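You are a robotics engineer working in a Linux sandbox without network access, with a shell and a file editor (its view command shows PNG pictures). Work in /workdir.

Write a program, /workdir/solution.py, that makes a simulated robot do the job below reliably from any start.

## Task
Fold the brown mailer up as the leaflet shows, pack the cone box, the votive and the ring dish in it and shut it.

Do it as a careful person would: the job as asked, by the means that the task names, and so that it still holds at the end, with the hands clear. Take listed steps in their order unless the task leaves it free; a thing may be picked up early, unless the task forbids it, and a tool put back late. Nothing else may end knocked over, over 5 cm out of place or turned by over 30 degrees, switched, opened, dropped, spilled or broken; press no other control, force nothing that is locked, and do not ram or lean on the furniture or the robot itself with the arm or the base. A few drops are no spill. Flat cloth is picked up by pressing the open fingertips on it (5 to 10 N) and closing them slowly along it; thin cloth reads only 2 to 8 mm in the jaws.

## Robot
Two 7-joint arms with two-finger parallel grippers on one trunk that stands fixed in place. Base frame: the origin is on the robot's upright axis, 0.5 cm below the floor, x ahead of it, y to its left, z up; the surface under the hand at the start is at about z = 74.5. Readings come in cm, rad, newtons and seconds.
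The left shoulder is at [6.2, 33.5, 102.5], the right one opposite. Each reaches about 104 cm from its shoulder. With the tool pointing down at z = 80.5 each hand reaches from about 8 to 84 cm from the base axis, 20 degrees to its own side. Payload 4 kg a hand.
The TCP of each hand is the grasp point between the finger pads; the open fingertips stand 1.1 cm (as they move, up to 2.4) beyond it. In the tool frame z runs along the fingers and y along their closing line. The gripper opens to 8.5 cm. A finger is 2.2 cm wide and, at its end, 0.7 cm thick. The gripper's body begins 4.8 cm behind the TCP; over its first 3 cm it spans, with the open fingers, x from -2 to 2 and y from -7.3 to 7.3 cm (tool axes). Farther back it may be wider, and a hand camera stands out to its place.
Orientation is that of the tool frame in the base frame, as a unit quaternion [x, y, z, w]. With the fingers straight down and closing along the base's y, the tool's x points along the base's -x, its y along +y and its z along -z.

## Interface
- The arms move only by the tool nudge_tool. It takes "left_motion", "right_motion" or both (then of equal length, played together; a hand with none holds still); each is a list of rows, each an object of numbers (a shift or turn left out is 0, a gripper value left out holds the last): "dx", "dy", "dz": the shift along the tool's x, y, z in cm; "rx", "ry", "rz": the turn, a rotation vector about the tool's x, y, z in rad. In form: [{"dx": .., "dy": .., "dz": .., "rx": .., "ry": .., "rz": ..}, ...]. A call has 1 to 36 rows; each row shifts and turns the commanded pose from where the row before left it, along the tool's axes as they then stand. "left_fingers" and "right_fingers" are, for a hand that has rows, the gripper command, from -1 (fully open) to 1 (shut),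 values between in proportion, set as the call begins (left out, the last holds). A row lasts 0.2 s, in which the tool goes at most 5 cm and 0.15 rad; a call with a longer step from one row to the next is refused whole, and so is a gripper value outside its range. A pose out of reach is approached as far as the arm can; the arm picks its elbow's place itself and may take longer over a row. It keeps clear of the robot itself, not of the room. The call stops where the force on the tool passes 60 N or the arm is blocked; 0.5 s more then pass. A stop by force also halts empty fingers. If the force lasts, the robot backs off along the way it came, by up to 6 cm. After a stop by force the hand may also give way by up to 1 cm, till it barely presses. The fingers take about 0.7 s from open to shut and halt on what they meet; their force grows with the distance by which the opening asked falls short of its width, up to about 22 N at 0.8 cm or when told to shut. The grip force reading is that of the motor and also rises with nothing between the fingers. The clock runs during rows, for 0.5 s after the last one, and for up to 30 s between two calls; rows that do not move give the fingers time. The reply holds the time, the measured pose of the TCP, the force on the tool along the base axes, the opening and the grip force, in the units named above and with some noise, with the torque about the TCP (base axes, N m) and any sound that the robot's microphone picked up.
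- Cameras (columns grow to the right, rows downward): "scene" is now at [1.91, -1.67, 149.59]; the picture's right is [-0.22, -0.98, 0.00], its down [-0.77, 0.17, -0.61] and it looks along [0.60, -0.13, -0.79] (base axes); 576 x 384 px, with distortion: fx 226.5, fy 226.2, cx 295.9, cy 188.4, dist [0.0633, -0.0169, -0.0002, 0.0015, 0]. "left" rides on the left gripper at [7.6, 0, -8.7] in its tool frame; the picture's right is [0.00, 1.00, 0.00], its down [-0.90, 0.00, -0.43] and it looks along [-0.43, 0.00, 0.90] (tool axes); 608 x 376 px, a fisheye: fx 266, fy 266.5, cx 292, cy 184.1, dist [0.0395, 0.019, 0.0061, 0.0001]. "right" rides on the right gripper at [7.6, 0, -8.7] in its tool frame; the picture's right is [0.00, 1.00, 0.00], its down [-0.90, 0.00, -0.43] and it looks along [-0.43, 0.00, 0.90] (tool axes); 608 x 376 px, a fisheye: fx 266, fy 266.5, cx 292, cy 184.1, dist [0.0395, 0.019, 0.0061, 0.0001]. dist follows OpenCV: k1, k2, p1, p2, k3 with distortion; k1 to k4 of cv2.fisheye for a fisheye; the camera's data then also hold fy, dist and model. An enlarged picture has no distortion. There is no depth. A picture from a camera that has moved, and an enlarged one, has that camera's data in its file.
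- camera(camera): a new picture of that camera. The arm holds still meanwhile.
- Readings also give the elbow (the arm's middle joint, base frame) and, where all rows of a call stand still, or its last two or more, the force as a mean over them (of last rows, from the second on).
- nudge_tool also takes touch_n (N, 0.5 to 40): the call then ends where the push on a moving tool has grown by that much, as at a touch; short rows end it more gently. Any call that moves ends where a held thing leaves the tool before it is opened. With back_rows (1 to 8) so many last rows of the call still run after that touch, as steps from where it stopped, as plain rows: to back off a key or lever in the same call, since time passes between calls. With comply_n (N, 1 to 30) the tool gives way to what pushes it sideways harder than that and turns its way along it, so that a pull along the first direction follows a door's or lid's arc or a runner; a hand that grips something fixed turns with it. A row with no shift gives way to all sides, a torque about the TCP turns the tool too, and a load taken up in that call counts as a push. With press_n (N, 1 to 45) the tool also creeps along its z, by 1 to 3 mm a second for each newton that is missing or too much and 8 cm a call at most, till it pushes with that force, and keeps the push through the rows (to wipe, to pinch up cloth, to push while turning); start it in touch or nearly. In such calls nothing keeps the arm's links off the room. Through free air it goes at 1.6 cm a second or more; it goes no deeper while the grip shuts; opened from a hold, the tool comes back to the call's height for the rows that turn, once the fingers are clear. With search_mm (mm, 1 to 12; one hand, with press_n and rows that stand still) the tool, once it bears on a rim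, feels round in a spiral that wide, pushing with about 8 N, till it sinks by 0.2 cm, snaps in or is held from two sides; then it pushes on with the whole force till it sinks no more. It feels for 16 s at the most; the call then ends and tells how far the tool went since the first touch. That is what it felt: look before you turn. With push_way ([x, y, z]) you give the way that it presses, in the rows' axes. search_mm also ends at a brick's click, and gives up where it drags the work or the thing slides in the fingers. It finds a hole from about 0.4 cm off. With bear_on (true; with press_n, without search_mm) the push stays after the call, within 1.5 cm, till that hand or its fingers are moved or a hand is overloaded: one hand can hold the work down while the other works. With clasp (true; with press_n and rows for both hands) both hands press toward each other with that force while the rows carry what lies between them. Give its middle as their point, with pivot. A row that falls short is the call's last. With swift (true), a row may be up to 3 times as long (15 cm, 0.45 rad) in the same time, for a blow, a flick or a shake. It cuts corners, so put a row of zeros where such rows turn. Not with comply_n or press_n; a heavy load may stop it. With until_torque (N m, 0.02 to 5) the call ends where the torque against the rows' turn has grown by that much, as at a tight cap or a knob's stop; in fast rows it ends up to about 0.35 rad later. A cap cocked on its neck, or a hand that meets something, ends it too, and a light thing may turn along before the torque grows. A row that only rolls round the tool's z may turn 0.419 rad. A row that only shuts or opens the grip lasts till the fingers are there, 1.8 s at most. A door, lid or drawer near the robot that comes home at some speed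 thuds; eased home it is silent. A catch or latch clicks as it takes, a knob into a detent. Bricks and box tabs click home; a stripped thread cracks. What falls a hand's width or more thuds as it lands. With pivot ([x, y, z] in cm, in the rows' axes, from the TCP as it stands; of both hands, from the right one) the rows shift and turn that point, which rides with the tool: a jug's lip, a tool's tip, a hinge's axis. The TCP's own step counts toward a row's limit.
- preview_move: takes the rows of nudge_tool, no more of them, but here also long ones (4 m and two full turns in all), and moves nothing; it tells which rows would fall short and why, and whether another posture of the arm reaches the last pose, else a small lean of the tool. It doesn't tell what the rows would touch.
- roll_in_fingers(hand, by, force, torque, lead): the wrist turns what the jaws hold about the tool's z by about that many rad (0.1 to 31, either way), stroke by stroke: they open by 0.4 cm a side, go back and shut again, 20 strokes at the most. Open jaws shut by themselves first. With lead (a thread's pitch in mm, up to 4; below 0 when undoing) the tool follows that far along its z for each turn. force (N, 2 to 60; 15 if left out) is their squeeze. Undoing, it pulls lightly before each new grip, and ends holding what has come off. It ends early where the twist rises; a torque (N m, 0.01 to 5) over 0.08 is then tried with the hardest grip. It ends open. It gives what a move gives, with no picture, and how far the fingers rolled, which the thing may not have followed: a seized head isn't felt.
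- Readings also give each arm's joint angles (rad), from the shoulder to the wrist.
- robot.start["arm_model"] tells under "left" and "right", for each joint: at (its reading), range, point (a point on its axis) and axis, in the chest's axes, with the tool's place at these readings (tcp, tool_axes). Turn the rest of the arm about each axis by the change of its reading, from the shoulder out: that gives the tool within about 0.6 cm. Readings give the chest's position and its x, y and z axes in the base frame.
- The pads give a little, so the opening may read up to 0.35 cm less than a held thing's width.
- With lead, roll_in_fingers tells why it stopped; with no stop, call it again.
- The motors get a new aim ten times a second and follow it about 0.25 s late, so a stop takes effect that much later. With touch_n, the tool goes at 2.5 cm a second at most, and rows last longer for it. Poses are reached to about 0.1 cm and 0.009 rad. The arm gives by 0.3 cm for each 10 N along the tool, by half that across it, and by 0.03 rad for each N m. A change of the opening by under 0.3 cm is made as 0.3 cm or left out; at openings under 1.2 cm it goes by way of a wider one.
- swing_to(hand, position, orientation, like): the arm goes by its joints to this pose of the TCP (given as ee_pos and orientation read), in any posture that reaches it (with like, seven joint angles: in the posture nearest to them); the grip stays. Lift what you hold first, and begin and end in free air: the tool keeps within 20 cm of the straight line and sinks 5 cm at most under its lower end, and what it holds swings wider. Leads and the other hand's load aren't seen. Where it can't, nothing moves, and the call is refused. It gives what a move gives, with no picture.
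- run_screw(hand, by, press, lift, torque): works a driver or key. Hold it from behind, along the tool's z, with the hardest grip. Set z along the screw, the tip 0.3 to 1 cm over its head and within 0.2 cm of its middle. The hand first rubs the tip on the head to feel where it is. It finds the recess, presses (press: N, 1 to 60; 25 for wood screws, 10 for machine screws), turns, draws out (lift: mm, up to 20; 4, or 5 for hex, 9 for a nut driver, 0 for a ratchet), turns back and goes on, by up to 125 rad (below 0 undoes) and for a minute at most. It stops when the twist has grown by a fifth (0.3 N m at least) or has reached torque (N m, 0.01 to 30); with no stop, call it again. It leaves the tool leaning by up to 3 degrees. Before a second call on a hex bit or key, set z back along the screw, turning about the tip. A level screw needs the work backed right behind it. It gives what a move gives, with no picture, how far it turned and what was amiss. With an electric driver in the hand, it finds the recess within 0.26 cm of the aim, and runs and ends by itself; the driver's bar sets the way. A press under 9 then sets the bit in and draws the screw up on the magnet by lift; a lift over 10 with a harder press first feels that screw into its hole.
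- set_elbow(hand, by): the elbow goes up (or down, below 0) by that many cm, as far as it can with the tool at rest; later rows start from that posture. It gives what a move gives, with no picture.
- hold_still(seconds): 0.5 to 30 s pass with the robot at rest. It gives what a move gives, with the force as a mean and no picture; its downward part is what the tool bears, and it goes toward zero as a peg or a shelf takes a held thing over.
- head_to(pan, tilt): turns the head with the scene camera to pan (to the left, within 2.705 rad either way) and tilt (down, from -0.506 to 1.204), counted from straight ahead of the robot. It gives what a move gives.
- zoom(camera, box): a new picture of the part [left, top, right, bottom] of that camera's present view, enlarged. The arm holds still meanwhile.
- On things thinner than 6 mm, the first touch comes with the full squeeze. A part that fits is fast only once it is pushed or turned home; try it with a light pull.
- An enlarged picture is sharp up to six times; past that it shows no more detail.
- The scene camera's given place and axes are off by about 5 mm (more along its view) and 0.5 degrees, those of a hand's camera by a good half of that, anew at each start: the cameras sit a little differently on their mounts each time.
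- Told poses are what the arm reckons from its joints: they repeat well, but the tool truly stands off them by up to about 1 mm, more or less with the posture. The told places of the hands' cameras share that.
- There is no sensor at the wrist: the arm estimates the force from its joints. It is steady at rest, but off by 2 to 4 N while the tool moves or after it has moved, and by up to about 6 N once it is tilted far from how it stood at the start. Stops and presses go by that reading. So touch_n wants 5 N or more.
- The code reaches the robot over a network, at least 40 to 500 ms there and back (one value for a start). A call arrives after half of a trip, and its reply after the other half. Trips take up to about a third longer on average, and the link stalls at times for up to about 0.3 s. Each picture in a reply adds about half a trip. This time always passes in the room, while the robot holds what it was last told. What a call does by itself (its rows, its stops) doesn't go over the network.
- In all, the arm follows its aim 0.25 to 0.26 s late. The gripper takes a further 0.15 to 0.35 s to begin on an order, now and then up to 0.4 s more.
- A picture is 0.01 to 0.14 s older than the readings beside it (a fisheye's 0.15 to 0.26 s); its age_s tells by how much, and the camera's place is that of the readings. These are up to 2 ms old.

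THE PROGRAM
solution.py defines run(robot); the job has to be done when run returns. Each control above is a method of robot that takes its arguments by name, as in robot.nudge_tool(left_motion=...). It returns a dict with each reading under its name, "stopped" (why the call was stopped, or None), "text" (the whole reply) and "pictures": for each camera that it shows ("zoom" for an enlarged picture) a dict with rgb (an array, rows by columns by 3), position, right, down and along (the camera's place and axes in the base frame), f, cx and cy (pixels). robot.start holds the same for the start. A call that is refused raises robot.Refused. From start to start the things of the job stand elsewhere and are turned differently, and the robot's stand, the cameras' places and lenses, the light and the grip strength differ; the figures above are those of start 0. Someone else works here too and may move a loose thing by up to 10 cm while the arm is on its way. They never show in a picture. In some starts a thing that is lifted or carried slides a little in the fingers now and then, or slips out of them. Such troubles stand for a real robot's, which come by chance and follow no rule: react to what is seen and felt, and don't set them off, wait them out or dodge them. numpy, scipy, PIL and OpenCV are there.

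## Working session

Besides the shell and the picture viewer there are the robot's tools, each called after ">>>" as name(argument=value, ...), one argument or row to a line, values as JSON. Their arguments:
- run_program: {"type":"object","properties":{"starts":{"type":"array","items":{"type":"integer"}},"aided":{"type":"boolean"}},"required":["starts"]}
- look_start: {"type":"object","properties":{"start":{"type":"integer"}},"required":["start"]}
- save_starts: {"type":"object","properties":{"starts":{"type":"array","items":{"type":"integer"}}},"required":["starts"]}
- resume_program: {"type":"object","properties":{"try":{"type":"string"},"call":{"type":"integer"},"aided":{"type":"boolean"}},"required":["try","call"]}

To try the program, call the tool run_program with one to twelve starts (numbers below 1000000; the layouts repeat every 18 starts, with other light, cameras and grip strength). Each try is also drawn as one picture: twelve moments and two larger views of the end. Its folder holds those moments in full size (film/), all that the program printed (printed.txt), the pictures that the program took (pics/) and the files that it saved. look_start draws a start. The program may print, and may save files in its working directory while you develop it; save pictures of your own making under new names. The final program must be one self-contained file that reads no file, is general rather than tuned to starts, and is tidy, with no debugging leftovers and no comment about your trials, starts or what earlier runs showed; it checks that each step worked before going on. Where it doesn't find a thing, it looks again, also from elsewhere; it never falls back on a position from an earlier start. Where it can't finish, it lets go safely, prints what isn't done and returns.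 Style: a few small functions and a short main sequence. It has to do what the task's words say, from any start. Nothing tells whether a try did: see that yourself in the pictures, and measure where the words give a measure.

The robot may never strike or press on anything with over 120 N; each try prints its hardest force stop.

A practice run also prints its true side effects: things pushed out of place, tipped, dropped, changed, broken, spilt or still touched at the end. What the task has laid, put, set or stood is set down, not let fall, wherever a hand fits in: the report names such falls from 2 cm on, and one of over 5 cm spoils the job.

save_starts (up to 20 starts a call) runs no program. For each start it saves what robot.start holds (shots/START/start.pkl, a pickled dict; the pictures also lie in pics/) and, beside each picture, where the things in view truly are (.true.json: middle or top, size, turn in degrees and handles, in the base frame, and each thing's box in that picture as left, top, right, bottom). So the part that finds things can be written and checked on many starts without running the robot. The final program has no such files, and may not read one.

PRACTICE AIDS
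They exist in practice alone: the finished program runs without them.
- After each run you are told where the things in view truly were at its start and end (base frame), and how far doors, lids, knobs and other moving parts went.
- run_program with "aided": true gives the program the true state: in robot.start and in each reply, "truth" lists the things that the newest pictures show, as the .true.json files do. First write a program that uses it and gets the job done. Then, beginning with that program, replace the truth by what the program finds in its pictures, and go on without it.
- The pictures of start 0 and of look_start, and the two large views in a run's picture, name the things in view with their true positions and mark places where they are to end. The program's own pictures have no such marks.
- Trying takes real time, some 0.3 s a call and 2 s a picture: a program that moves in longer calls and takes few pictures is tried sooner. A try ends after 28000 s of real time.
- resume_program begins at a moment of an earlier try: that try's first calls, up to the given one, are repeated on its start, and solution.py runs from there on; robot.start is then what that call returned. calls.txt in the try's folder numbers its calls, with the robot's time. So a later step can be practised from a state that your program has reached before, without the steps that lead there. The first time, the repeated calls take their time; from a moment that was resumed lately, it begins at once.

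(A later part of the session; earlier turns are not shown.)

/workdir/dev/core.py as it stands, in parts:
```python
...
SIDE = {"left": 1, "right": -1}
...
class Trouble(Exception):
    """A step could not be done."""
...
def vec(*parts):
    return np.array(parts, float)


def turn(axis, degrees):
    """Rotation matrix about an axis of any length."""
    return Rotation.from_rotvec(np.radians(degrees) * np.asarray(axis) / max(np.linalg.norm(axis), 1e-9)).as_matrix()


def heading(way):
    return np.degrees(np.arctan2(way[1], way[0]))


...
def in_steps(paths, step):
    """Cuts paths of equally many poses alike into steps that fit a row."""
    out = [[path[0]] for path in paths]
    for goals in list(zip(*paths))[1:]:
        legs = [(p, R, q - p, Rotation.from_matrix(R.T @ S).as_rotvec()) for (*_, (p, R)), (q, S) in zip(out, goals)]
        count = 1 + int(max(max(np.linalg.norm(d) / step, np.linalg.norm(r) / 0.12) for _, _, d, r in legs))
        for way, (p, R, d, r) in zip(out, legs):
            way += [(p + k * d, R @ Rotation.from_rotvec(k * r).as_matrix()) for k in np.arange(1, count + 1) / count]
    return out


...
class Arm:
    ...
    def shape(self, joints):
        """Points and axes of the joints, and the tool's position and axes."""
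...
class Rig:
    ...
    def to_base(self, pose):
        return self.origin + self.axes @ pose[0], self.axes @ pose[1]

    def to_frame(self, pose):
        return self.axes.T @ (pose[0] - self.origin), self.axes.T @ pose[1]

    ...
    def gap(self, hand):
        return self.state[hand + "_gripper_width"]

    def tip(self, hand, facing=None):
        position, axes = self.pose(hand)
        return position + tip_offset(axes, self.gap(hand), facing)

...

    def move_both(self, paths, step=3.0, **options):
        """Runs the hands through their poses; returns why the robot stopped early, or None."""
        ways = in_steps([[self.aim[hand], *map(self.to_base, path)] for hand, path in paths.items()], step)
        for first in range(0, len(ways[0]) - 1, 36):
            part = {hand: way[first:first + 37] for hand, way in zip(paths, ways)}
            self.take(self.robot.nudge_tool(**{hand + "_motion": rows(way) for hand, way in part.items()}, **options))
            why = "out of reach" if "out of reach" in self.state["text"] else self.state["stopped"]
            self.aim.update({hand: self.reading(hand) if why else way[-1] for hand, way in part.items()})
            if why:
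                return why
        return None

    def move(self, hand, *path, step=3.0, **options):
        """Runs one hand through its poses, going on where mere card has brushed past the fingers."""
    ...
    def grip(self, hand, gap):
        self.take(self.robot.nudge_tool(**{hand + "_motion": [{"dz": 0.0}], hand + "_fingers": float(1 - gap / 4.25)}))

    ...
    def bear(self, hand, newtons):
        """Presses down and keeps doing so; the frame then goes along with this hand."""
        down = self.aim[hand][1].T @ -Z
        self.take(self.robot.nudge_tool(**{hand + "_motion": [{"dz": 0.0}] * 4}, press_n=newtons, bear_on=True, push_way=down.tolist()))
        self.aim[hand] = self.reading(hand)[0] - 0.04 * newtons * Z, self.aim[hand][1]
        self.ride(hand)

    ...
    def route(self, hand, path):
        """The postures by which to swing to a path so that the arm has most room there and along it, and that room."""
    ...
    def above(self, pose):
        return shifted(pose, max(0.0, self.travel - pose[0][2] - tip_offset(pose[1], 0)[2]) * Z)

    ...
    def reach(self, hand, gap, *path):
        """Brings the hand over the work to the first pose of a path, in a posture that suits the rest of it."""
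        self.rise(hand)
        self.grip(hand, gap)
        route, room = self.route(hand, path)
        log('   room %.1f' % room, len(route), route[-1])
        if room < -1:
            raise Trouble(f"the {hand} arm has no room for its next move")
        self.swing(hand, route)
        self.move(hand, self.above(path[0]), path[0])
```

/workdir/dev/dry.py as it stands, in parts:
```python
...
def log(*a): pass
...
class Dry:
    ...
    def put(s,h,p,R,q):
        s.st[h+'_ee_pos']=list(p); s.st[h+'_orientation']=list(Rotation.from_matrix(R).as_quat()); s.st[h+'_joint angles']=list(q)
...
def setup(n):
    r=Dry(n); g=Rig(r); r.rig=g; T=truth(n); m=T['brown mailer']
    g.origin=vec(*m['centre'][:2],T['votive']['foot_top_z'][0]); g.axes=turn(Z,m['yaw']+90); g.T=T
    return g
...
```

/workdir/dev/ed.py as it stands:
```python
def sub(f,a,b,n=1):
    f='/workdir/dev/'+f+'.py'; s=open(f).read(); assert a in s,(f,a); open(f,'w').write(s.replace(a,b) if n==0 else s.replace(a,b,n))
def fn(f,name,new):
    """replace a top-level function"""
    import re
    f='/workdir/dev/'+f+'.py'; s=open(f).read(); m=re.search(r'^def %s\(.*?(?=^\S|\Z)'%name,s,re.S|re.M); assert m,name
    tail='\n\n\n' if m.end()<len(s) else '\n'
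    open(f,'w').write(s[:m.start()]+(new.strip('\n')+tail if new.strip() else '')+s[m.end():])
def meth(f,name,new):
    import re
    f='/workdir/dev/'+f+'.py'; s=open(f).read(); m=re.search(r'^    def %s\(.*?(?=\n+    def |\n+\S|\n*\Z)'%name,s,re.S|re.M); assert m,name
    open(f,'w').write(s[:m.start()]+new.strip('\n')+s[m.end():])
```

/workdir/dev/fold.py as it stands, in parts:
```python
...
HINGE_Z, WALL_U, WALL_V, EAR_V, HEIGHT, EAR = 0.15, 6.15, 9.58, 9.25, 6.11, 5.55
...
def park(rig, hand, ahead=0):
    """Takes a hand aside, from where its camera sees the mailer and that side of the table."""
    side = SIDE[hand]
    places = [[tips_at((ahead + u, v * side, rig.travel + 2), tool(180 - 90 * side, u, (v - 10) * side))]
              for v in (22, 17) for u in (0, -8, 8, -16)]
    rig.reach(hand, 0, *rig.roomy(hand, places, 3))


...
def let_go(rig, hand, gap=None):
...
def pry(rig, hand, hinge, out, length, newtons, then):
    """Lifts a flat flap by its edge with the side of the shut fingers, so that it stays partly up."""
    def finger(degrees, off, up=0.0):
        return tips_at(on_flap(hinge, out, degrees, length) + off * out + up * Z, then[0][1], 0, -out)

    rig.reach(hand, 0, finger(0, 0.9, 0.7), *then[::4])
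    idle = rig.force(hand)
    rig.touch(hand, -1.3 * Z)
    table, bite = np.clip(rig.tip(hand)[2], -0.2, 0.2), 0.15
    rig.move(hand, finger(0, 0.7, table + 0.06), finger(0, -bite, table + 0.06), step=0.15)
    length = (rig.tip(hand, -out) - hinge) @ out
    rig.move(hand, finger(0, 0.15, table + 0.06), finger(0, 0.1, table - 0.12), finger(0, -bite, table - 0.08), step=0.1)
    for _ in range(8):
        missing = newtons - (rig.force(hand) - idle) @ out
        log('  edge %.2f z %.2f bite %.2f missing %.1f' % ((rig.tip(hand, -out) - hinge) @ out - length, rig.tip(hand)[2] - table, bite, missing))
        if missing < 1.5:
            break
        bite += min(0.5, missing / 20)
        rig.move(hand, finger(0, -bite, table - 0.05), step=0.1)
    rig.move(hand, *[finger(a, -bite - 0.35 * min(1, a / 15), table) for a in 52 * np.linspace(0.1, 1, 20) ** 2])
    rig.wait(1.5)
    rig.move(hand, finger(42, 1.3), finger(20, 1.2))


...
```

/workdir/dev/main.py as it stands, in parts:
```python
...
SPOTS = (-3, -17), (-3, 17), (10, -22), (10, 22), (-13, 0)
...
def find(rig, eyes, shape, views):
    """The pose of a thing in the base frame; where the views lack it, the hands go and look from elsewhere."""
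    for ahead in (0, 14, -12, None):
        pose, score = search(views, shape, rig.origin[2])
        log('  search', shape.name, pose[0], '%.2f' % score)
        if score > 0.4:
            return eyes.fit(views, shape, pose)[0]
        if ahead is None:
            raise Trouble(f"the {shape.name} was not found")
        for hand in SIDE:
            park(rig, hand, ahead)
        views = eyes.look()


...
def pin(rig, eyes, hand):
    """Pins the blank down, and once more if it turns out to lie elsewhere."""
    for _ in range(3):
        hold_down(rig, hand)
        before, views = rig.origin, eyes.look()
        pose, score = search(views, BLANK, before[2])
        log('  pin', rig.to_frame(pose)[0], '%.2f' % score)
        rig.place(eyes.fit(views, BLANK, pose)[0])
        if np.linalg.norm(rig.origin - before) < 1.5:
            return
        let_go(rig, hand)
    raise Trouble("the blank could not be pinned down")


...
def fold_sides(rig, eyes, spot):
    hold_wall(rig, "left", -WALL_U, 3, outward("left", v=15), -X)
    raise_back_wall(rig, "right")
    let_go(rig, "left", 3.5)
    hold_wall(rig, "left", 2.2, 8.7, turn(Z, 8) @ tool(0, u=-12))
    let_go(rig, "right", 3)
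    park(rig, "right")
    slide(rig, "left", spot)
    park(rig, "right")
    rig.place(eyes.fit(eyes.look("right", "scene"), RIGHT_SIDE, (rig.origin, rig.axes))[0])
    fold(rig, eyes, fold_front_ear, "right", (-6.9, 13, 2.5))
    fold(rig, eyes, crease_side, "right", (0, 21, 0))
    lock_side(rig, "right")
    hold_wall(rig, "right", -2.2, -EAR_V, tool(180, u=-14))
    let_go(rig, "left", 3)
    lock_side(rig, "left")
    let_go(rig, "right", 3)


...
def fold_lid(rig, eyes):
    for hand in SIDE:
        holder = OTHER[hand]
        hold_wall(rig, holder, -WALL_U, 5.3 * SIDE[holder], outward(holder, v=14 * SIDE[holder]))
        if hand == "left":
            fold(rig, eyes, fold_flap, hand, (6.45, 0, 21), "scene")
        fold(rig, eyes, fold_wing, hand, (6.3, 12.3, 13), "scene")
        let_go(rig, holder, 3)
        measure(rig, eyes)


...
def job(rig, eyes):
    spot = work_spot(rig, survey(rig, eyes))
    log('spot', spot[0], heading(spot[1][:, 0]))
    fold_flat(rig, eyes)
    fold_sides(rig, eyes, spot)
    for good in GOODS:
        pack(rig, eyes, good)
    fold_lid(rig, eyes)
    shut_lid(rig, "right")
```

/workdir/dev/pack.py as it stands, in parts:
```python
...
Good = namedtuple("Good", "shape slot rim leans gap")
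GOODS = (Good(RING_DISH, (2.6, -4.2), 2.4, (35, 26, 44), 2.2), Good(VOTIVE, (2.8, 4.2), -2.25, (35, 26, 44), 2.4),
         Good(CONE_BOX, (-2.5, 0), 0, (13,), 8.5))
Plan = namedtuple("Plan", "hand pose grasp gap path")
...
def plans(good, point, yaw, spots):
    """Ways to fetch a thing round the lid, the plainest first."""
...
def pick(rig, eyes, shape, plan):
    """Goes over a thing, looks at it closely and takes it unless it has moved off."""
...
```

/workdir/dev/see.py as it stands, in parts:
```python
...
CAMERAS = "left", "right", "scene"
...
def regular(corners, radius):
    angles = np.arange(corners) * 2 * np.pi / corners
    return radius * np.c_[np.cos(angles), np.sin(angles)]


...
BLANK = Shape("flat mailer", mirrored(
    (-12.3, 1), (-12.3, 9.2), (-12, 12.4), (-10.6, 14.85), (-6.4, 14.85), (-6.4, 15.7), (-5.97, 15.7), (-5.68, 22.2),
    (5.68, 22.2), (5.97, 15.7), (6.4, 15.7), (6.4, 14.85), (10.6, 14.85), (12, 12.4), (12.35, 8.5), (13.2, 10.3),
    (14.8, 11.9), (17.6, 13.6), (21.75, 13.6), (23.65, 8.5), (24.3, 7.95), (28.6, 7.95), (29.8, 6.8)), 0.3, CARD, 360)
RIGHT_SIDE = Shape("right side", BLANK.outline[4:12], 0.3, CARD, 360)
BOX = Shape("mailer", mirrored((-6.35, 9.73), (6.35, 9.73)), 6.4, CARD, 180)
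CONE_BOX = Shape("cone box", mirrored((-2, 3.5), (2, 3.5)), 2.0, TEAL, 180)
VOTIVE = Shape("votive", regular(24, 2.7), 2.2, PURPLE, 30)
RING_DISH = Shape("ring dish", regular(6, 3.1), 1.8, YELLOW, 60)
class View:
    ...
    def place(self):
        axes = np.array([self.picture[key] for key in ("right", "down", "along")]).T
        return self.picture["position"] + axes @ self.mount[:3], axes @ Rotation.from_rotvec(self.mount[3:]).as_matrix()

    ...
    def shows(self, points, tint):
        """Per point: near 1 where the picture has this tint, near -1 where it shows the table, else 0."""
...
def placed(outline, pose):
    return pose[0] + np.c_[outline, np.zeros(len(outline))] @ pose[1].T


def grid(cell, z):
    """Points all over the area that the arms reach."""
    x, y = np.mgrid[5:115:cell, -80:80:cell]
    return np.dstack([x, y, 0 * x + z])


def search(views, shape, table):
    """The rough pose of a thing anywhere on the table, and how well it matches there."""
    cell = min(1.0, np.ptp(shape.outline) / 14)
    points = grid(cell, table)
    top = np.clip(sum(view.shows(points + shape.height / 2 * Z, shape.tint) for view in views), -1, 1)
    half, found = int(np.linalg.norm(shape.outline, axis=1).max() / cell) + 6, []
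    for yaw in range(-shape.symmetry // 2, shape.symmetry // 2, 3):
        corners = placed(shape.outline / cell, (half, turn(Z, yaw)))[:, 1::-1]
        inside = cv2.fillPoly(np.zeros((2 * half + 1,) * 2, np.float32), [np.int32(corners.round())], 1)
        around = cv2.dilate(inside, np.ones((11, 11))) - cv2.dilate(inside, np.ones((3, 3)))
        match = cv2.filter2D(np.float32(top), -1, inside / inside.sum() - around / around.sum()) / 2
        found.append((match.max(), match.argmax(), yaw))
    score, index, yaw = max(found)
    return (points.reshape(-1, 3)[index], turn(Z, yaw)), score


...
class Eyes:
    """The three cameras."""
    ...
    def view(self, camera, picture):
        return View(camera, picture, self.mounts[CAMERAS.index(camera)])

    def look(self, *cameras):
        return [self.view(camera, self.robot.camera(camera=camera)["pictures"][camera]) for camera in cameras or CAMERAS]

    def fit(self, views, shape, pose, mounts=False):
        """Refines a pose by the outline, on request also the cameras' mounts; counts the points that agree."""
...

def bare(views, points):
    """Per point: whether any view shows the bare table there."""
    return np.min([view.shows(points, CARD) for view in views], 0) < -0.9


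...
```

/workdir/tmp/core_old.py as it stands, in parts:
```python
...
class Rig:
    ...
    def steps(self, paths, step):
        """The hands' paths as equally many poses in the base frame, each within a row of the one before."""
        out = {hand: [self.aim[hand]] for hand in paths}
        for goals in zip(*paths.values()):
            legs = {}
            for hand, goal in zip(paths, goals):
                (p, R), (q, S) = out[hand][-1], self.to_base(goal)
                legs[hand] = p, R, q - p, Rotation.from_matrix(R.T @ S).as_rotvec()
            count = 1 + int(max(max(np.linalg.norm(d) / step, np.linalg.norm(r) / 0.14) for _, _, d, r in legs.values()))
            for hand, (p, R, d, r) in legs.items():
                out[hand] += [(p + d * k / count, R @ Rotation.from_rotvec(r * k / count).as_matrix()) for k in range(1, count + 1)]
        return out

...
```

```bash
cd /workdir && python3 - <<'EOF'
exec(open('/workdir/dev/ed.py').read())
sub('see','''        match = cv2.filter2D(np.float32(top), -1, inside / inside.sum() - around / around.sum()) / 2
''','''        within, without = (cv2.filter2D(np.float32(top), -1, mask / mask.sum()) for mask in (inside, around))
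        match = within * (1 - without) / 2
''')
sub('main','score > 0.4','score > 0.15')
sub('core','np.linalg.norm(r) / 0.12','np.linalg.norm(r) / 0.14')
sub('core','step=3.0','step=4.5',0)
meth('core','rise','''
    def rise(self, hand):
        """Draws the hand straight up until its fingertips are at the travelling height."""
        if self.tip(hand)[2] < self.travel - 0.5:
            self.move(hand, self.above(self.pose(hand)))
''')
sub('core','''        self.rise(hand)
        self.grip(hand, gap)
''','''        self.rise(hand)
        if abs(self.gap(hand) - gap) > 0.15:
            self.grip(hand, gap)
''')
fn('main','slide','''
def slide(rig, eyes, spot):
    """The left hand draws the mailer to the work spot; it may swing about the held ear's crease meanwhile."""
    for _ in range(3):
        (position, axes), (shift, R) = rig.to_frame(rig.aim["left"]), rig.to_frame(spot)
        log('  slide by', shift, heading(R[:, 0]))
        if np.linalg.norm(shift) < 2 and abs(heading(R[:, 0])) < 5:
            return
        rig.move("left", (shift + R @ position, R @ axes), step=0.7)
        rig.bear("left", 30)
        park(rig, "right")
        views, pivot = eyes.look("right", "scene"), vec(WALL_U, EAR_V, 0)
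        guesses = [rig.to_base((pivot - turn(Z, a) @ pivot, turn(Z, a))) for a in range(-24, 13, 4)]
        rig.place(max((eyes.fit(views, RIGHT_SIDE, guess) for guess in guesses), key=lambda fit: fit[1])[0])
''')
sub('main','''    slide(rig, "left", spot)
    park(rig, "right")
    rig.place(eyes.fit(eyes.look("right", "scene"), RIGHT_SIDE, (rig.origin, rig.axes))[0])
''','''    slide(rig, eyes, spot)
''')
fn('main','measure','''
def measure(rig, eyes, *hands):
    """Parks these hands and takes the box's pose anew."""
    for hand in hands:
        park(rig, hand)
    views = eyes.look()
    pose, count = eyes.fit(views, BOX, (rig.origin, rig.axes))
    log('  box', rig.to_frame(pose)[0], heading(rig.to_frame(pose)[1][:, 0]), count)
    if count > 40:
        rig.place(pose)
    return views
''')
sub('main','''        let_go(rig, holder, 3)
        measure(rig, eyes)''','''        let_go(rig, holder, 3)
        measure(rig, eyes, *SIDE)''')
fn('main','pack','''
def fetch(rig, eyes, views, good, pose):
    """One go at bringing a thing into the box, or nearer to it; gives the hand that went."""
    spots = [spot for spot in SPOTS if bare(views, placed(regular(12, 4) + spot, (rig.origin, rig.axes))).all()]
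    for plan in plans(good, pose[0], heading(pose[1][:, 0]), spots):
        if rig.route(plan.hand, plan.path[3:0:-1] + plan.path)[1] > 0.3:
            pick(rig, eyes, good.shape, plan)
            put(rig, plan)
            return plan.hand
    raise Trouble(f"the {good.shape.name} is out of reach")


def pack(rig, eyes):
    """Puts the goods into the box, looking anew after each go."""
    views = measure(rig, eyes, *SIDE)
    for good in GOODS:
        for goes in range(8):
            pose = rig.to_frame(find(rig, eyes, good.shape, views))
            if abs(pose[0][0]) < WALL_U and abs(pose[0][1]) < EAR_V:
                break
            views = measure(rig, eyes, fetch(rig, eyes, views, good, pose))
        else:
            raise Trouble(f"the {good.shape.name} is not in the box")
''')
sub('main','''    for good in GOODS:
        pack(rig, eyes, good)
    fold_lid''','''    pack(rig, eyes)
    fold_lid''')
sub('pack','(2.6, -4.2), 2.4','(3.0, -4.3), 2.4')
sub('pack','(2.8, 4.2), -2.25','(3.3, 4.4), -2.25')
sub('pack','(-2.5, 0), 0, (13,)','(-3.0, 0), 0, (13,)')
EOF
cat > tmp/v7.py <<'EOF'
exec(open('/workdir/dev/dry.py').read())
from PIL import Image
def load(f):
    p=json.load(open(f[:-4]+'.json')); p['rgb']=np.array(Image.open(f).convert('RGB')); return p
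class R: start={'pictures':{c:load(f'runs/070_start0/pics/000_{c}.png') for c in CAMERAS}}
e=Eyes(R); e.mounts[:]=np.array([[-0.12, 0.04, -0.29, 0.21, -0.07, 0.08], [-0.3, 0.03, 0.48, 0.03, -0.0, 0.16], [0.31, 0.01, 0.09, -0.02, 0.49, 0.38]])/[1,1,1,57,57,57]
F=sorted(glob.glob('runs/070_start0/pics/*.png'))
V=lambda fs:[e.view(f[:-4].split('_')[-1],load(f)) for f in fs]
print([f.split('/')[-1][:5] for f in F])
for i in range(len(F)-2):
    if [f[-8:-4] for f in F[i:i+3]]==['left','ight','cene'] and i<46:
        v=V(F[i:i+3]); print(F[i][-12:], *[f'{s.name[:4]} {p[0][:2]} {sc:.2f}' for s in (BLANK,RING_DISH,VOTIVE,CONE_BOX) for p,sc in [search(v,s,74.4)]])
i=[k for k in range(1,len(F)-1) if F[k][-8:-4]=='ight' and F[k+1][-8:-4]=='cene' and F[k-1][-8:-4]!='left'][0]
v=V(F[i:i+2])
for a in range(-24,13,4):
    O,A=vec(54,-9,74.4),turn(Z,3); piv=vec(6.15,9.25,0); p,c=e.fit(v,RIGHT_SIDE,(O+A@(piv-turn(Z,a)@piv),A@turn(Z,a))); print(a,p[0],round(heading(p[1][:,0]),1),c)
EOF
python3 tmp/v7.py; dev/l | grep spot; dev/d18
```

```text
['000_l', '000_r', '000_s', '019_l', '033_r', '042_l', '043_r', '044_s', '053_l', '054_r', '055_s', '083_l', '084_l', '085_r', '086_s', '105_l', '125_l', '148_l', '169_l', '170_r', '171_s', '190_r', '246_r', '247_s', '270_r', '289_r', '431_l', '432_r', '433_s', '442_r', '464_l', '465_r', '466_s', '476_l', '477_r', '478_s', '484_l', '504_l', '505_r', '506_s', '515_l', '516_r', '517_s', '523_r', '543_l', '544_r', '545_s', '551_l', '562_l', '563_r', '564_s', '570_l', '581_l', '582_r', '583_s', '589_l', '600_l', '601_r', '602_s', '608_l', '619_l', '620_r', '621_s', '627_l', '638_l', '639_r', '640_s', '646_l']
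000_left.png flat [ 46. -16.] 0.79 ring [ 70.54 -34.39] 0.99 voti [52.83 10.64] 0.99 cone [ 60.5 -36.5] 0.42
042_left.png flat [ 47. -16.] 0.78 ring [ 70.54 -34.39] 0.99 voti [53.21 10.64] 0.97 cone [ 60.5 -36.5] 0.39
053_left.png flat [ 47. -16.] 0.74 ring [48.84 69.24] 0.19 voti [53.21 10.64] 0.97 cone [ 83.  -46.5] 0.00
084_left.png flat [ 48. -16.] 0.58 ring [47.07 18.31] 0.39 voti [52.83 10.26] 0.80 cone [35. 33.] 0.00
169_left.png flat [ 48. -16.] 0.45 ring [ 70.99 -34.39] 0.98 voti [52.83 10.26] 0.90 cone [ 60. -36.] 0.34
431_left.png flat [ 94. -19.] 0.35 ring [ 70.54 -34.39] 0.99 voti [53.21 10.64] 0.97 cone [ 61.  -36.5] 0.36
464_left.png flat [ 94. -19.] 0.36 ring [ 58.59 -15.34] 0.51 voti [53.21 10.64] 0.96 cone [ 61.  -36.5] 0.40
476_left.png flat [ 94. -19.] 0.36 ring [ 58.59 -15.34] 0.51 voti [53.21 10.64] 0.95 cone [ 61.  -36.5] 0.39
504_left.png flat [ 94. -19.] 0.36 ring [ 58.59 -15.34] 0.51 voti [57.07 -7.1 ] 0.47 cone [ 61.  -36.5] 0.39
515_left.png flat [ 94. -19.] 0.36 ring [ 58.59 -15.34] 0.50 voti [57.07 -7.1 ] 0.47 cone [ 61.  -36.5] 0.40
543_left.png flat [ 94. -19.] 0.36 ring [ 59.03 -15.34] 0.56 voti [57.07 -7.1 ] 0.52 cone [ 52.5 -10. ] 0.12
-24 [50.6  -5.87 74.4 ] -21.0 0
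-20 [51.07 -6.49 74.4 ] -17.0 0
-16 [51.91 -5.66 74.4 ] -18.4 0
-12 [52.32 -7.12 74.4 ] -15.8 1
-8 [52.72 -8.12 74.4 ] -5.0 0
-4 [ 51.61 -11.24  74.4 ] 10.5 15
0 [ 54.02 -10.79  74.4 ] 11.6 53
4 [ 53.95 -10.79  74.4 ] 11.8 56
8 [ 54.02 -10.78  74.4 ] 11.5 55
12 [ 53.97 -10.78  74.4 ] 11.7 57
spot [53.   -9.   74.39] 5.0
0 [47 -16] > [50 -5] -19 front_ear.r -4.5 (other, (-4.5, 14, 6.0)); front_ear.r -3.3 (other, (-3.3, 11, 6.0)); crease_side.r -4.3 (other, (-4.3, 12, 6.0)); roll_side.r -5.7 (other, (-5.7, 14, 6.0)); roll_side.r -2.7 (other, (-2.7, 14, 6.0)); hold_wall.r -2.3 (Sother, (-2.3, 15, 6.0)); [ring r [29 -21] y-9 l35] [voti l [-3 16] y-7 l35] [cone r [20 -26] y-11 l13] worst -5.7 lock_side/<genexpr>/roll_side.r ('other', (-5.7, 14.0, 6.0))
1 [36 -20] > [43 -7] -19 hold_down.r 0.6 (play, 0.6); front_ear.r -4.8 (other, (-4.8, 14, 6.0)); front_ear.r -3.5 (Sother, (-3.5, 12, 6.0)); crease_side.r -4.7 (other, (-4.7, 12, 6.0)); roll_side.r -5.5 (other, (-5.5, 14, 6.0)); roll_side.r -3.0 (other, (-3, 14, 6.0)); hold_wall.r -2.5 (Sother, (-5.2, 12, 6.0)); [ring r [11 -41] y-29 l26] [voti l [18 5] y-88 l35] [cone r [31 -32] y22 l13] wing.r 0.7 (play, 0.7); worst -5.5 lock_side/<genexpr>/roll_side.r ('other', (-5.5, 14.0, 6.0))
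2 [40 -21] > [49 -4] -19 front_ear.r -4.9 (other, (-4.9, 14, 6.0)); front_ear.r -3.6 (other, (-3.6, 11, 6.0)); crease_side.r -4.6 (other, (-4.6, 12, 6.0)); roll_side.r -5.7 (other, (-5.7, 14, 6.0)); roll_side.r -3.0 (other, (-3, 14, 6.0)); hold_wall.r -2.6 (Sother, (-2.6, 15, 6.0)); [ring r [32 -29] y-8 l35] [voti l [13 19] y-47 l35] [cone r [20 -38] y-124 l13] worst -5.7 lock_side/<genexpr>/roll_side.r ('other', (-5.7, 14.0, 6.0))
3 [48 -6] > [49 -1] -19 front_ear.r -4.9 (other, (-4.9, 14, 6.0)); front_ear.r -3.5 (other, (-3.5, 11, 6.0)); crease_side.r -4.7 (other, (-4.7, 12, 6.0)); roll_side.r -5.6 (other, (-5.6, 14, 6.0)); roll_side.r -3.0 (other, (-3, 14, 6.0)); hold_wall.r -2.5 (Sother, (-2.5, 15, 6.0)); [ring r [31 -16] y-26 l35] [voti l [16 26] y1 l35] [cone r [24 -23] y18 l13] worst -5.6 lock_side/<genexpr>/roll_side.r ('other', (-5.6, 14.0, 6.0))
4 [46 -16] > [48 -6] -19 front_ear.r -5.2 (other, (-5.2, 14, 6.0)); front_ear.r -4.0 (other, (-4, 11, 6.0)); crease_side.r -4.9 (other, (-4.9, 12, 6.0)); roll_side.r -6.1 (other, (-6.1, 14, 6.0)); roll_side.r -3.5 (other, (-3.5, 14, 6.0)); hold_wall.r -3.1 (Sother, (-3.1, 15, 6.0)); [ring r [27 -29] y8 l35] [voti l [20 10] y-55 l35] [cone r [16 -39] y66 l13] worst -6.1 lock_side/<genexpr>/roll_side.r ('other', (-6.1, 14.0, 6.0))
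5 [45 -10] > [49 -1] -19 front_ear.r -5.4 (other, (-5.4, 14, 6.0)); front_ear.r -4.1 (Sother, (-4.2, 12, 5.0)); crease_side.r -5.2 (other, (-5.2, 12, 6.0)); roll_side.r -5.7 (other, (-5.7, 14, 6.0)); roll_side.r -3.6 (other, (-3.6, 14, 6.0)); hold_wall.r -3.1 (Sother, (-3.6, 13, 6.0)); pick.r 0.5 (Splay, 0.6); [ring r [32 -26] y-3 l10 STAGE [10 -22]] [ring r [10 -22] y0 l10 STAGE [10 -22]] [ring r [10 -22] y0 l10 STAGE [10 -22]] [ring r [10 -22] y0 l10 STAGE [10 -22]] [ring r [10 -22] y0 l10 STAGE [10 -22]] [ring r [10 -22] y0 l10 STAGE [10 -22]] [ring r [10 -22] y0 l10 STAGE [10 -22]] [ring r [10 -22] y0 l10 STAGE [10 -22]] FAIL the ring dish is not in the box [10 -22] y-0 spots 4 plans 264: r7:-9bar39b3 r7:-9bar55b3 l7:-20miss13 l7:-20miss14 r7:-48miss0 l7:-20miss21 r7:-9bar39b3 r7:-9bar55b3 l7:-10play20 l7:-20miss15 worst -20.0 lock_side/<genexpr>/roll_side.r ('other', (-2.0, 13.0, 10.0))
6 [40 -19] > [46 -10] -14 front_ear.r -3.5 (other, (-3.5, 14, 6.0)); front_ear.r -2.2 (other, (-2.1, 11, 6.0)); crease_side.r -3.4 (other, (-3.4, 10, 7.0)); roll_side.r -4.9 (other, (-4.9, 14, 6.0)); roll_side.r -2.0 (other, (-2, 14, 10.0)); hold_wall.r -1.2 (Sother, (-3.7, 12, 6.0)); pick.r 0.4 (mast, (0.4, 3.0)); [ring r [20 -24] y-30 l26] [voti l [6 17] y-32 l35] [cone r [12 -29] y23 l13] worst -20.0 fold_front_ear/reach/rise.r ('other', (3.5, 14.0, 6.0))
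7 [47 -19] > [49 -1] -19 front_ear.r -4.9 (other, (-4.9, 14, 6.0)); front_ear.r -3.6 (other, (-3.6, 11, 6.0)); crease_side.r -4.8 (other, (-4.8, 12, 6.0)); roll_side.r -5.5 (other, (-5.5, 14, 6.0)); roll_side.r -3.1 (other, (-3.1, 14, 6.0)); hold_wall.r -2.6 (Sother, (-2.6, 15, 6.0)); [ring r [28 -34] y27 l35] [voti l [17 16] y-74 l35] [cone r [20 -42] y116 l15 STAGE [10 -22]] [cone r [10 -22] y0 l13] worst -20.0 lock_side/<genexpr>/roll_side.r ('other', (0.7, 14.0, 12.0))
8 [33 -9] > [45 -9] -24 front_wall.l 0.6 (bar, (0.6, 13.0)); front_ear.r -5.1 (other, (-5.1, 14, 6.0)); front_ear.r -3.8 (other, (-3.8, 11, 6.0)); crease_side.r -4.8 (other, (-4.8, 12, 6.0)); roll_side.r -5.8 (other, (-5.8, 14, 6.0)); roll_side.r -3.3 (other, (-3.3, 14, 6.0)); hold_wall.r -2.8 (Sother, (-5.3, 12, 6.0)); [ring r [13 -28] y-27 l35] [voti l [5 18] y-22 l35] [cone r [20 -20] y-80 l13] wing.r -0.6 (play, -0.6); worst -5.8 lock_side/<genexpr>/roll_side.r ('other', (-5.8, 14.0, 6.0))
9 [43 -7] > [48 -4] -19 front_ear.r -6.5 (other, (-6.5, 10, 4.0)); front_ear.r -9.0 (other, (-9, 8, 5.0)); crease_side.r -6.3 (other, (-6.3, 11, 6.0)); roll_side.r -8.8 (other, (-8.8, 7, 5.0)); roll_side.r -7.9 (other, (-7.9, 7, 5.0)); hold_wall.r -6.8 (other, (-6.8, 7, 5.0)); [ring r [33 -18] y5 l35] [voti l [14 18] y-66 l35] [cone r [2 -29] y-10 l13] worst -35.7 lock_side/<genexpr>/roll_side.l ('play', -35.7)
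10 [55 20] > [53 11] -9 front_ear.r -4.9 (other, (-4.9, 14, 6.0)); front_ear.r -4.1 (Sother, (-4.1, 11, 5.0)); crease_side.r -5.4 (other, (-5.4, 12, 6.0)); roll_side.r -5.0 (other, (-5, 14, 6.0)); roll_side.r -3.1 (other, (-3.1, 14, 6.0)); hold_wall.r -2.4 (Sother, (-2.4, 15, 6.0)); [ring l [35 8] y-19 l35] [voti l [-2 39] y-5 l35] [cone l [24 -2] y-20 l13] worst -5.0 lock_side/<genexpr>/roll_side.r ('other', (-5.0, 14.0, 6.0))
11 [43 -7] > [49 -1] -19 front_ear.r -4.9 (other, (-4.9, 14, 6.0)); front_ear.r -3.6 (other, (-3.6, 11, 6.0)); crease_side.r -4.7 (other, (-4.7, 12, 6.0)); roll_side.r -5.6 (other, (-5.6, 14, 6.0)); roll_side.r -3.1 (other, (-3.1, 14, 6.0)); hold_wall.r -2.6 (Sother, (-2.6, 15, 6.0)); pick.r 1.0 (wall, (1, 14.0)); [ring r [30 -4] y-2 l35] [voti l [-2 26] y-2 l35] pick.r 0.5 (wall, (0.5, 14.0)); [cone r [25 -23] y2 l13] worst -20.0 lock_side/<genexpr>/roll_side.r ('other', (0.6, 14.0, 12.0))
12 [56 2] > [49 1] -19 front_ear.r -4.7 (other, (-4.7, 14, 6.0)); front_ear.r -3.3 (other, (-3.2, 11, 6.0)); crease_side.r -4.8 (other, (-4.8, 12, 6.0)); roll_side.r -5.1 (other, (-5.1, 14, 6.0)); roll_side.r -2.8 (other, (-2.8, 14, 6.0)); hold_wall.r -2.2 (Sother, (-2.2, 15, 6.0)); [ring r [17 -29] y15 l35] [voti l [10 33] y-9 l35] [cone l [37 -8] y63 l50 STAGE [-3 17]] [cone l [-3 17] y-0 l13] worst -5.1 lock_side/<genexpr>/roll_side.r ('other', (-5.1, 14.0, 6.0))
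13 [56 2] > [49 -1] -19 front_ear.r -5.6 (other, (-5.6, 14, 6.0)); front_ear.r -4.5 (Sother, (-4.7, 12, 5.0)); crease_side.r -5.4 (other, (-5.4, 12, 6.0)); roll_side.r -5.8 (other, (-5.8, 14, 6.0)); roll_side.r -3.8 (other, (-3.8, 14, 6.0)); hold_wall.r -3.3 (Sother, (-3.9, 13, 6.0)); [ring l [29 -14] y-14 l35] [voti l [16 27] y-9 l35] [cone l [22 -21] y5 l30 STAGE [-3 17]] [cone l [-3 17] y0 l13] wing.r -20.0 (miss, 0.07); worst -20.0 lock_side/<genexpr>/roll_side.r ('other', (-1.7, 13.0, 10.0))
14 [51 -19] > [49 -1] -19 front_ear.r -5.8 (other, (-5.8, 14, 6.0)); front_ear.r -5.0 (Sother, (-5.1, 12, 5.0)); crease_side.r -5.5 (other, (-5.5, 12, 6.0)); roll_side.r -6.0 (other, (-6, 14, 6.0)); roll_side.r -4.1 (other, (-4.1, 14, 6.0)); hold_wall.r -3.6 (Sother, (-3.6, 15, 6.0)); [ring r [24 -41] y-28 l35] [voti l [23 9] y-42 l35] [cone r [13 -41] y-118 l13] worst -20.0 lock_side/<genexpr>/roll_side.r ('other', (0.6, 14.0, 12.0))
15 [52 -12] > [49 -1] -19 front_ear.r -4.5 (other, (-4.5, 14, 6.0)); front_ear.r -3.2 (other, (-3.2, 11, 6.0)); crease_side.r -4.4 (other, (-4.4, 12, 6.0)); roll_side.r -5.3 (other, (-5.3, 14, 6.0)); roll_side.r -2.7 (other, (-2.7, 14, 6.0)); hold_wall.r -2.1 (Sother, (-2.1, 15, 6.0)); [ring r [32 -26] y-14 l35] [voti l [18 20] y-21 l35] pick.r 0.7 (wall, (0.7, 15.0)); [cone r [18 -37] y-50 l10 STAGE [10 -22]] [cone r [10 -22] y0 l13] worst -20.0 lock_side/<genexpr>/roll_side.r ('other', (0.6, 14.0, 12.0))
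16 [38 -25] > [48 -13] -19 front_wall.l 0.4 (other, (0.4, 7, 1.0)); front_ear.l 0.7 (bar, (0.7, 13.0)); front_ear.l 1.0 (other, (1, 7, 1.0)); front_ear.r -3.3 (other, (-3.3, 14, 6.0)); front_ear.r -2.0 (other, (-2, 11, 6.0)); crease_side.r -3.4 (other, (-3.4, 10, 7.0)); roll_side.r -5.0 (other, (-5, 14, 6.0)); roll_side.r -2.0 (other, (-2, 14, 10.0)); hold_wall.r -1.2 (Sother, (-1.2, 15, 6.0)); [ring r [23 -24] y10 l35] [voti l [-3 15] y-26 l35] [cone r [0 -39] y-23 l13] worst -20.0 fold_front_ear/reach/rise.r ('other', (3.5, 14.0, 6.0))
17 [44 -16] > [49 -2] -19 front_ear.r -5.8 (other, (-5.8, 14, 6.0)); front_ear.r -4.7 (Sother, (-4.9, 12, 5.0)); crease_side.r -5.5 (other, (-5.5, 12, 6.0)); roll_side.r -6.1 (other, (-6.1, 14, 6.0)); roll_side.r -4.0 (other, (-4, 14, 6.0)); hold_wall.r -3.6 (Sother, (-3.6, 15, 6.0)); [ring r [26 -35] y-8 l35] [voti l [19 13] y-51 l35] [cone r [10 -39] y49 l13] worst -20.0 lock_side/<genexpr>/roll_side.r ('other', (0.7, 13.0, 10.0))
```

```bash
cd /workdir && python3 - <<'EOF'
exec(open('/workdir/dev/ed.py').read())
fn('see','search','''
def search(views, shape, middle, radius=100.0):
    """The rough pose of a thing on the table round a point, and how well it matches there."""
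    cell = min(1.0, np.ptp(shape.outline) / 14)
    points = grid(cell, middle[2])
    top = sum(ndimage.grey_closing(view.shows(points + 0.7 * shape.height * Z, shape.tint), 5) for view in views)
    half, found = int(np.linalg.norm(shape.outline, axis=1).max() / cell) + 6, []
    for yaw in range(-shape.symmetry // 2, shape.symmetry // 2, 3):
        corners = placed(shape.outline / cell, (half, turn(Z, yaw)))[:, 1::-1]
        inside = cv2.fillPoly(np.zeros((2 * half + 1,) * 2, np.float32), [np.int32(corners.round())], 1)
        around = cv2.dilate(inside, np.ones((11, 11))) - cv2.dilate(inside, np.ones((3, 3)))
        within, without = (cv2.filter2D(np.float32(top.clip(-1, 1)), -1, mask / mask.sum()) for mask in (inside, around))
        match = within * (1 - without) / 2 * (np.linalg.norm(points - middle, axis=2) < radius)
        found.append((match.max(), match.argmax(), yaw))
    score, index, yaw = max(found)
    return (points.reshape(-1, 3)[index], turn(Z, yaw)), score
''')
sub('main','search(views, shape, rig.origin[2])','search(views, shape, rig.origin)')
sub('main','search(views, BLANK, before[2])','search(views, BLANK, before, 12)')
sub('main','for a in range(-24, 13, 4)]','for a in (0, 6, -6, 12, -12, -18)]')
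sub('main','score > 0.15','score > 0.5')
sub('main','''        for goes in range(8):
            pose = rig.to_frame(find(rig, eyes, good.shape, views))
            if abs(pose[0][0]) < WALL_U and abs(pose[0][1]) < EAR_V:
                break
''','''        for _ in range(8):
            log('  inside', good.shape.name, '%.2f' % search(views, good.shape, rig.origin, 8)[1])
            if search(views, good.shape, rig.origin, 8)[1] > 0.2:
                break
            pose = rig.to_frame(find(rig, eyes, good.shape, views))
''')
s=open('/workdir/tmp/v7.py').read()
s=s[:s.index('print([f.split')]+'''
for i in range(len(F)-2):
    if [f[-8:-4] for f in F[i:i+3]]==['left','ight','cene'] and i<46:
        v=V(F[i:i+3]); print(F[i][-12:-9], *[f'{s.name[:4]} {p[0][:2].round()} {sc:.2f}/{search(v,s,vec(55.5,-10.4,74.4),8)[1]:.2f}' for s in (BLANK,RING_DISH,VOTIVE,CONE_BOX) for p,sc in [search(v,s,vec(50,0,74.4))]])
for n in range(18):
    g=setup(n); e=Eyes(g.robot)
    print(n,*[f'{s.name[:4]} {np.linalg.norm(p[0][:2]-g.T[s.name.replace("flat","brown")]["centre"][:2]):.1f} {sc:.2f}' for s in (BLANK,RING_DISH,VOTIVE,CONE_BOX) for p,sc in [search(e.first,s,vec(50,0,74.5) if s is BLANK else g.origin)]])
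'''
open('/workdir/tmp/v7.py','w').write(s)
EOF
python3 tmp/v7.py
```

```text
000 flat [ 47. -16.] 0.77/0.61 ring [ 71. -34.] 0.99/0.00 voti [53. 11.] 0.99/0.00 cone [ 60. -36.] 0.97/0.00
042 flat [ 47. -17.] 0.76/0.61 ring [ 71. -34.] 0.99/0.00 voti [53. 11.] 0.94/0.00 cone [ 60. -36.] 0.88/0.00
053 flat [ 47. -17.] 0.73/0.61 ring [23. 37.] 0.34/0.00 voti [53. 11.] 0.96/0.00 cone [ 60. -36.] 0.10/0.00
084 flat [ 49. -17.] 0.61/0.59 ring [47. 18.] 0.44/0.01 voti [53. 10.] 0.78/0.00 cone [ 60. -36.] 0.07/0.00
169 flat [ 57. -13.] 0.52/0.52 ring [ 71. -34.] 0.98/0.00 voti [52. 10.] 0.90/0.00 cone [ 60. -36.] 0.95/0.00
431 flat [97. -5.] 0.39/0.17 ring [ 71. -34.] 0.99/0.01 voti [53. 11.] 0.93/0.00 cone [ 61. -36.] 0.90/0.00
464 flat [97. -5.] 0.39/0.12 ring [ 58. -15.] 0.51/0.51 voti [53. 11.] 0.92/0.00 cone [ 61. -36.] 0.92/0.00
476 flat [97. -4.] 0.39/0.12 ring [ 59. -15.] 0.51/0.51 voti [53. 11.] 0.92/0.00 cone [ 61. -36.] 0.92/0.00
504 flat [96. -5.] 0.40/0.11 ring [ 58. -15.] 0.50/0.50 voti [57. -7.] 0.47/0.47 cone [ 61. -36.] 0.90/0.00
515 flat [97. -5.] 0.39/0.12 ring [ 59. -15.] 0.49/0.49 voti [57. -7.] 0.47/0.47 cone [ 61. -36.] 0.92/0.00
543 flat [97. -5.] 0.39/0.10 ring [ 59. -15.] 0.54/0.54 voti [57. -7.] 0.47/0.47 cone [ 52. -10.] 0.41/0.41
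0 flat 0.3 0.78 ring 0.4 0.99 voti 0.2 0.97 cone 0.4 0.97
1 flat 1.2 0.73 ring 1.2 0.95 voti 1.0 0.98 cone 1.6 0.96
2 flat 1.8 0.68 ring 1.0 0.98 voti 1.5 0.87 cone 0.8 0.90
3 flat 0.7 0.82 ring 0.5 0.95 voti 0.4 0.95 cone 0.2 0.88
4 flat 0.5 0.68 ring 0.3 0.96 voti 0.6 0.94 cone 0.3 0.93
5 flat 1.4 0.70 ring 0.4 0.96 voti 0.3 0.88 cone 0.4 0.95
6 flat 0.7 0.78 ring 0.8 0.98 voti 0.3 0.97 cone 0.5 0.87
7 flat 0.7 0.75 ring 0.4 0.97 voti 0.1 0.91 cone 0.2 0.88
8 flat 1.5 0.71 ring 0.2 0.95 voti 0.3 0.96 cone 0.3 0.96
9 flat 1.0 0.71 ring 0.8 0.94 voti 0.3 0.88 cone 0.4 0.95
10 flat 1.3 0.63 ring 0.6 0.92 voti 0.2 0.96 cone 0.9 0.92
11 flat 0.7 0.71 ring 0.5 0.97 voti 0.5 0.97 cone 0.3 0.87
12 flat 0.7 0.74 ring 0.2 0.99 voti 0.8 0.94 cone 0.8 0.96
13 flat 0.6 0.70 ring 0.3 0.97 voti 0.4 0.90 cone 0.3 0.97
14 flat 0.4 0.71 ring 0.4 0.98 voti 0.1 0.84 cone 0.1 0.87
15 flat 1.7 0.65 ring 0.7 0.97 voti 1.1 0.93 cone 0.5 0.87
16 flat 0.4 0.73 ring 0.4 0.99 voti 0.3 0.99 cone 0.2 0.97
17 flat 0.8 0.74 ring 0.5 0.97 voti 0.4 0.81 cone 0.4 0.89
```

```bash
cd /workdir && python3 - <<'EOF'
exec(open('/workdir/dev/ed.py').read())
sub('see','''    cell = min(1.0, np.ptp(shape.outline) / 14)
    points = grid(cell, middle[2])
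    top = sum(ndimage.grey_closing(view.shows(points + 0.7 * shape.height * Z, shape.tint), 5) for view in views)''','''    cell, lettering = (1.0, 1) if shape is BLANK else (0.45, 5)
    points = grid(cell, middle[2])
    top = sum(ndimage.grey_closing(view.shows(points + 0.7 * shape.height * Z, shape.tint), lettering) for view in views)''')
sub('see','''

def bare(views''','''
    def best_fit(self, views, shape, guesses):
        return max((self.fit(views, shape, guess) for guess in guesses), key=lambda fit: fit[1])[0]


def bare(views''')
sub('main','max((eyes.fit(views, RIGHT_SIDE, guess) for guess in guesses), key=lambda fit: fit[1])[0]','eyes.best_fit(views, RIGHT_SIDE, guesses)')
sub('main','''        pose, score = search(views, BLANK, before, 12)
        log('  pin', rig.to_frame(pose)[0], '%.2f' % score)
        rig.place(eyes.fit(views, BLANK, pose)[0])
''','''        rig.place(eyes.best_fit(views, BLANK, [(before, rig.axes), search(views, BLANK, before, 12)[0]]))
        log('  pin', rig.origin - before)
''')
sub('main','score > 0.5:','score > 0.55:')
EOF
python3 tmp/v7.py | awk 'NR>11{printf "%s/%s ", $3,$4} END{print ""}'; dev/d18 | sed 's/\[ring[^]]*\][^]]*l[0-9]*\]//; s/\[voti[^]]*\][^]]*l[0-9]*\]//; s/\[cone[^]]*\][^]]*l13\]//' | cut -c1-330
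```

```text
0.7/0.79 1.7/0.69 1.8/0.66 0.7/0.84 0.5/0.71 1.0/0.69 0.8/0.79 0.7/0.78 0.9/0.68 0.4/0.71 0.4/0.65 0.7/0.69 1.2/0.72 0.6/0.70 0.4/0.73 0.7/0.63 0.4/0.74 0.8/0.80 
0 [54 -8] > [54 -8] 5 roll_side.r 0.9 (other, (0.9, 14, 11.0));  FAIL the ring dish is out of reach [3 -4] y-0 spots 2 plans 0: 
1 [47 -10] > [47 -10] 5 roll_side.r 0.9 (other, (0.9, 14, 11.0)); roll_side.r -2.7 (other, (-2.7, 3, 5.0));  FAIL the ring dish is out of reach [3 -4] y0 spots 1 plans 0: worst -2.7 lock_side/<genexpr>/roll_side.r ('other', (-2.7, 3.0, 5.0))
2 [53 -7] > [53 -7] 5 roll_side.r 0.9 (other, (0.9, 14, 11.0));  FAIL the ring dish is out of reach [3 -4] y-0 spots 2 plans 0: 
3 [53 -4] > [53 -4] 5 roll_side.r 0.9 (other, (0.9, 14, 11.0));  FAIL the ring dish is out of reach [3 -4] y-0 spots 2 plans 0: 
4 [52 -9] > [52 -9] 5 roll_side.r 0.9 (other, (0.9, 14, 11.0)); roll_side.r 0.6 (other, (0.6, 3, 5.0));  FAIL the ring dish is out of reach [3 -4] y0 spots 0 plans 0: 
5 [53 -4] > [53 -4] 5 roll_side.r 0.9 (other, (0.9, 14, 11.0));  FAIL the ring dish is out of reach [3 -4] y-0 spots 2 plans 0: 
6 [50 -13] > [50 -13] 10 roll_side.r 0.9 (other, (0.9, 14, 11.0)); roll_side.r -1.9 (play, -1.9); pick.r 0.8 (Splay, 0.8);  FAIL the ring dish is out of reach [3 -4] y-0 spots 2 plans 0: worst -2.2 job/fold_sides/hold_wall.r ('play', -2.2)
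7 [53 -4] > [53 -4] 5 roll_side.r 0.9 (other, (0.9, 14, 11.0));  FAIL the ring dish is out of reach [3 -4] y-0 spots 1 plans 0: 
8 [48 -12] > [48 -12] 0 front_wall.l 0.6 (bar, (0.6, 13.0)); roll_side.r 0.9 (other, (0.9, 14, 11.0)); roll_side.r -1.2 (Splay, -1.2);  FAIL the ring dish is out of reach [3 -4] y-0 spots 1 plans 0: worst -1.1 <genexpr>/roll_side/reach.r ('play', -1.1)
9 [52 -7] > [52 -7] 5 front_ear.r 1.0 (Sother, (1, 15, 6.0)); roll_side.r 0.9 (other, (0.9, 14, 11.0)); roll_side.r -0.4 (Splay, -0.4);  FAIL the ring dish is out of reach [3 -4] y0 spots 2 plans 0: worst -11.8 lock_side/<genexpr>/roll_side.l ('play', -11.8)
10 [57 9] > [57 9] 15 crease_side.r -1.3 (Swall, (-1.3, 13.0)); roll_side.r 0.9 (other, (0.9, 14, 11.0)); pick.l 0.5 (other, (0.5, 7, 12.0));  FAIL the ring dish is out of reach [3 -4] y-0 spots 2 plans 0: worst -1.3 fold/crease_side/crease.r ('wall', (-1.3, 13.0))
11 [53 -4] > [53 -4] 5 roll_side.r 0.9 (other, (0.9, 14, 11.0));  FAIL the ring dish is out of reach [3 -4] y0 spots 2 plans 0: 
12 [53 -2] > [53 -2] 5 roll_side.r 0.9 (other, (0.9, 14, 11.0));  FAIL the ring dish is out of reach [3 -4] y0 spots 3 plans 0: 
13 [53 -4] > [53 -4] 5 roll_side.r 0.9 (other, (0.9, 14, 11.0));  FAIL the ring dish is out of reach [3 -4] y-0 spots 1 plans 0: 
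14 [53 -4] > [53 -4] 5 roll_side.r 0.9 (other, (0.9, 14, 11.0));  FAIL the ring dish is out of reach [3 -4] y-0 spots 2 plans 0: 
15 [53 -4] > [53 -4] 5 roll_side.r 0.9 (other, (0.9, 14, 11.0)); pick.r 0.5 (wall, (0.5, 3.0));  FAIL the ring dish is out of reach [3 -4] y-0 spots 1 plans 0: worst -0.0 job/fold_sides/hold_wall.l ('other', (-0.0, 13.0, 6.0))
16 [52 -16] > [52 -16] 5 front_wall.l 0.3 (other, (0.3, 7, 1.0)); roll_side.r 0.9 (other, (0.9, 14, 11.0)); roll_side.r -2.1 (play, -2.1);  FAIL the ring dish is out of reach [3 -4] y-0 spots 1 plans 0: worst -2.4 job/fold_sides/hold_wall.r ('play', -2.4)
17 [53 -5] > [53 -5] 5 roll_side.r 0.9 (other, (0.9, 14, 11.0));  FAIL the ring dish is out of reach [3 -4] y0 spots 1 plans 0: 
```

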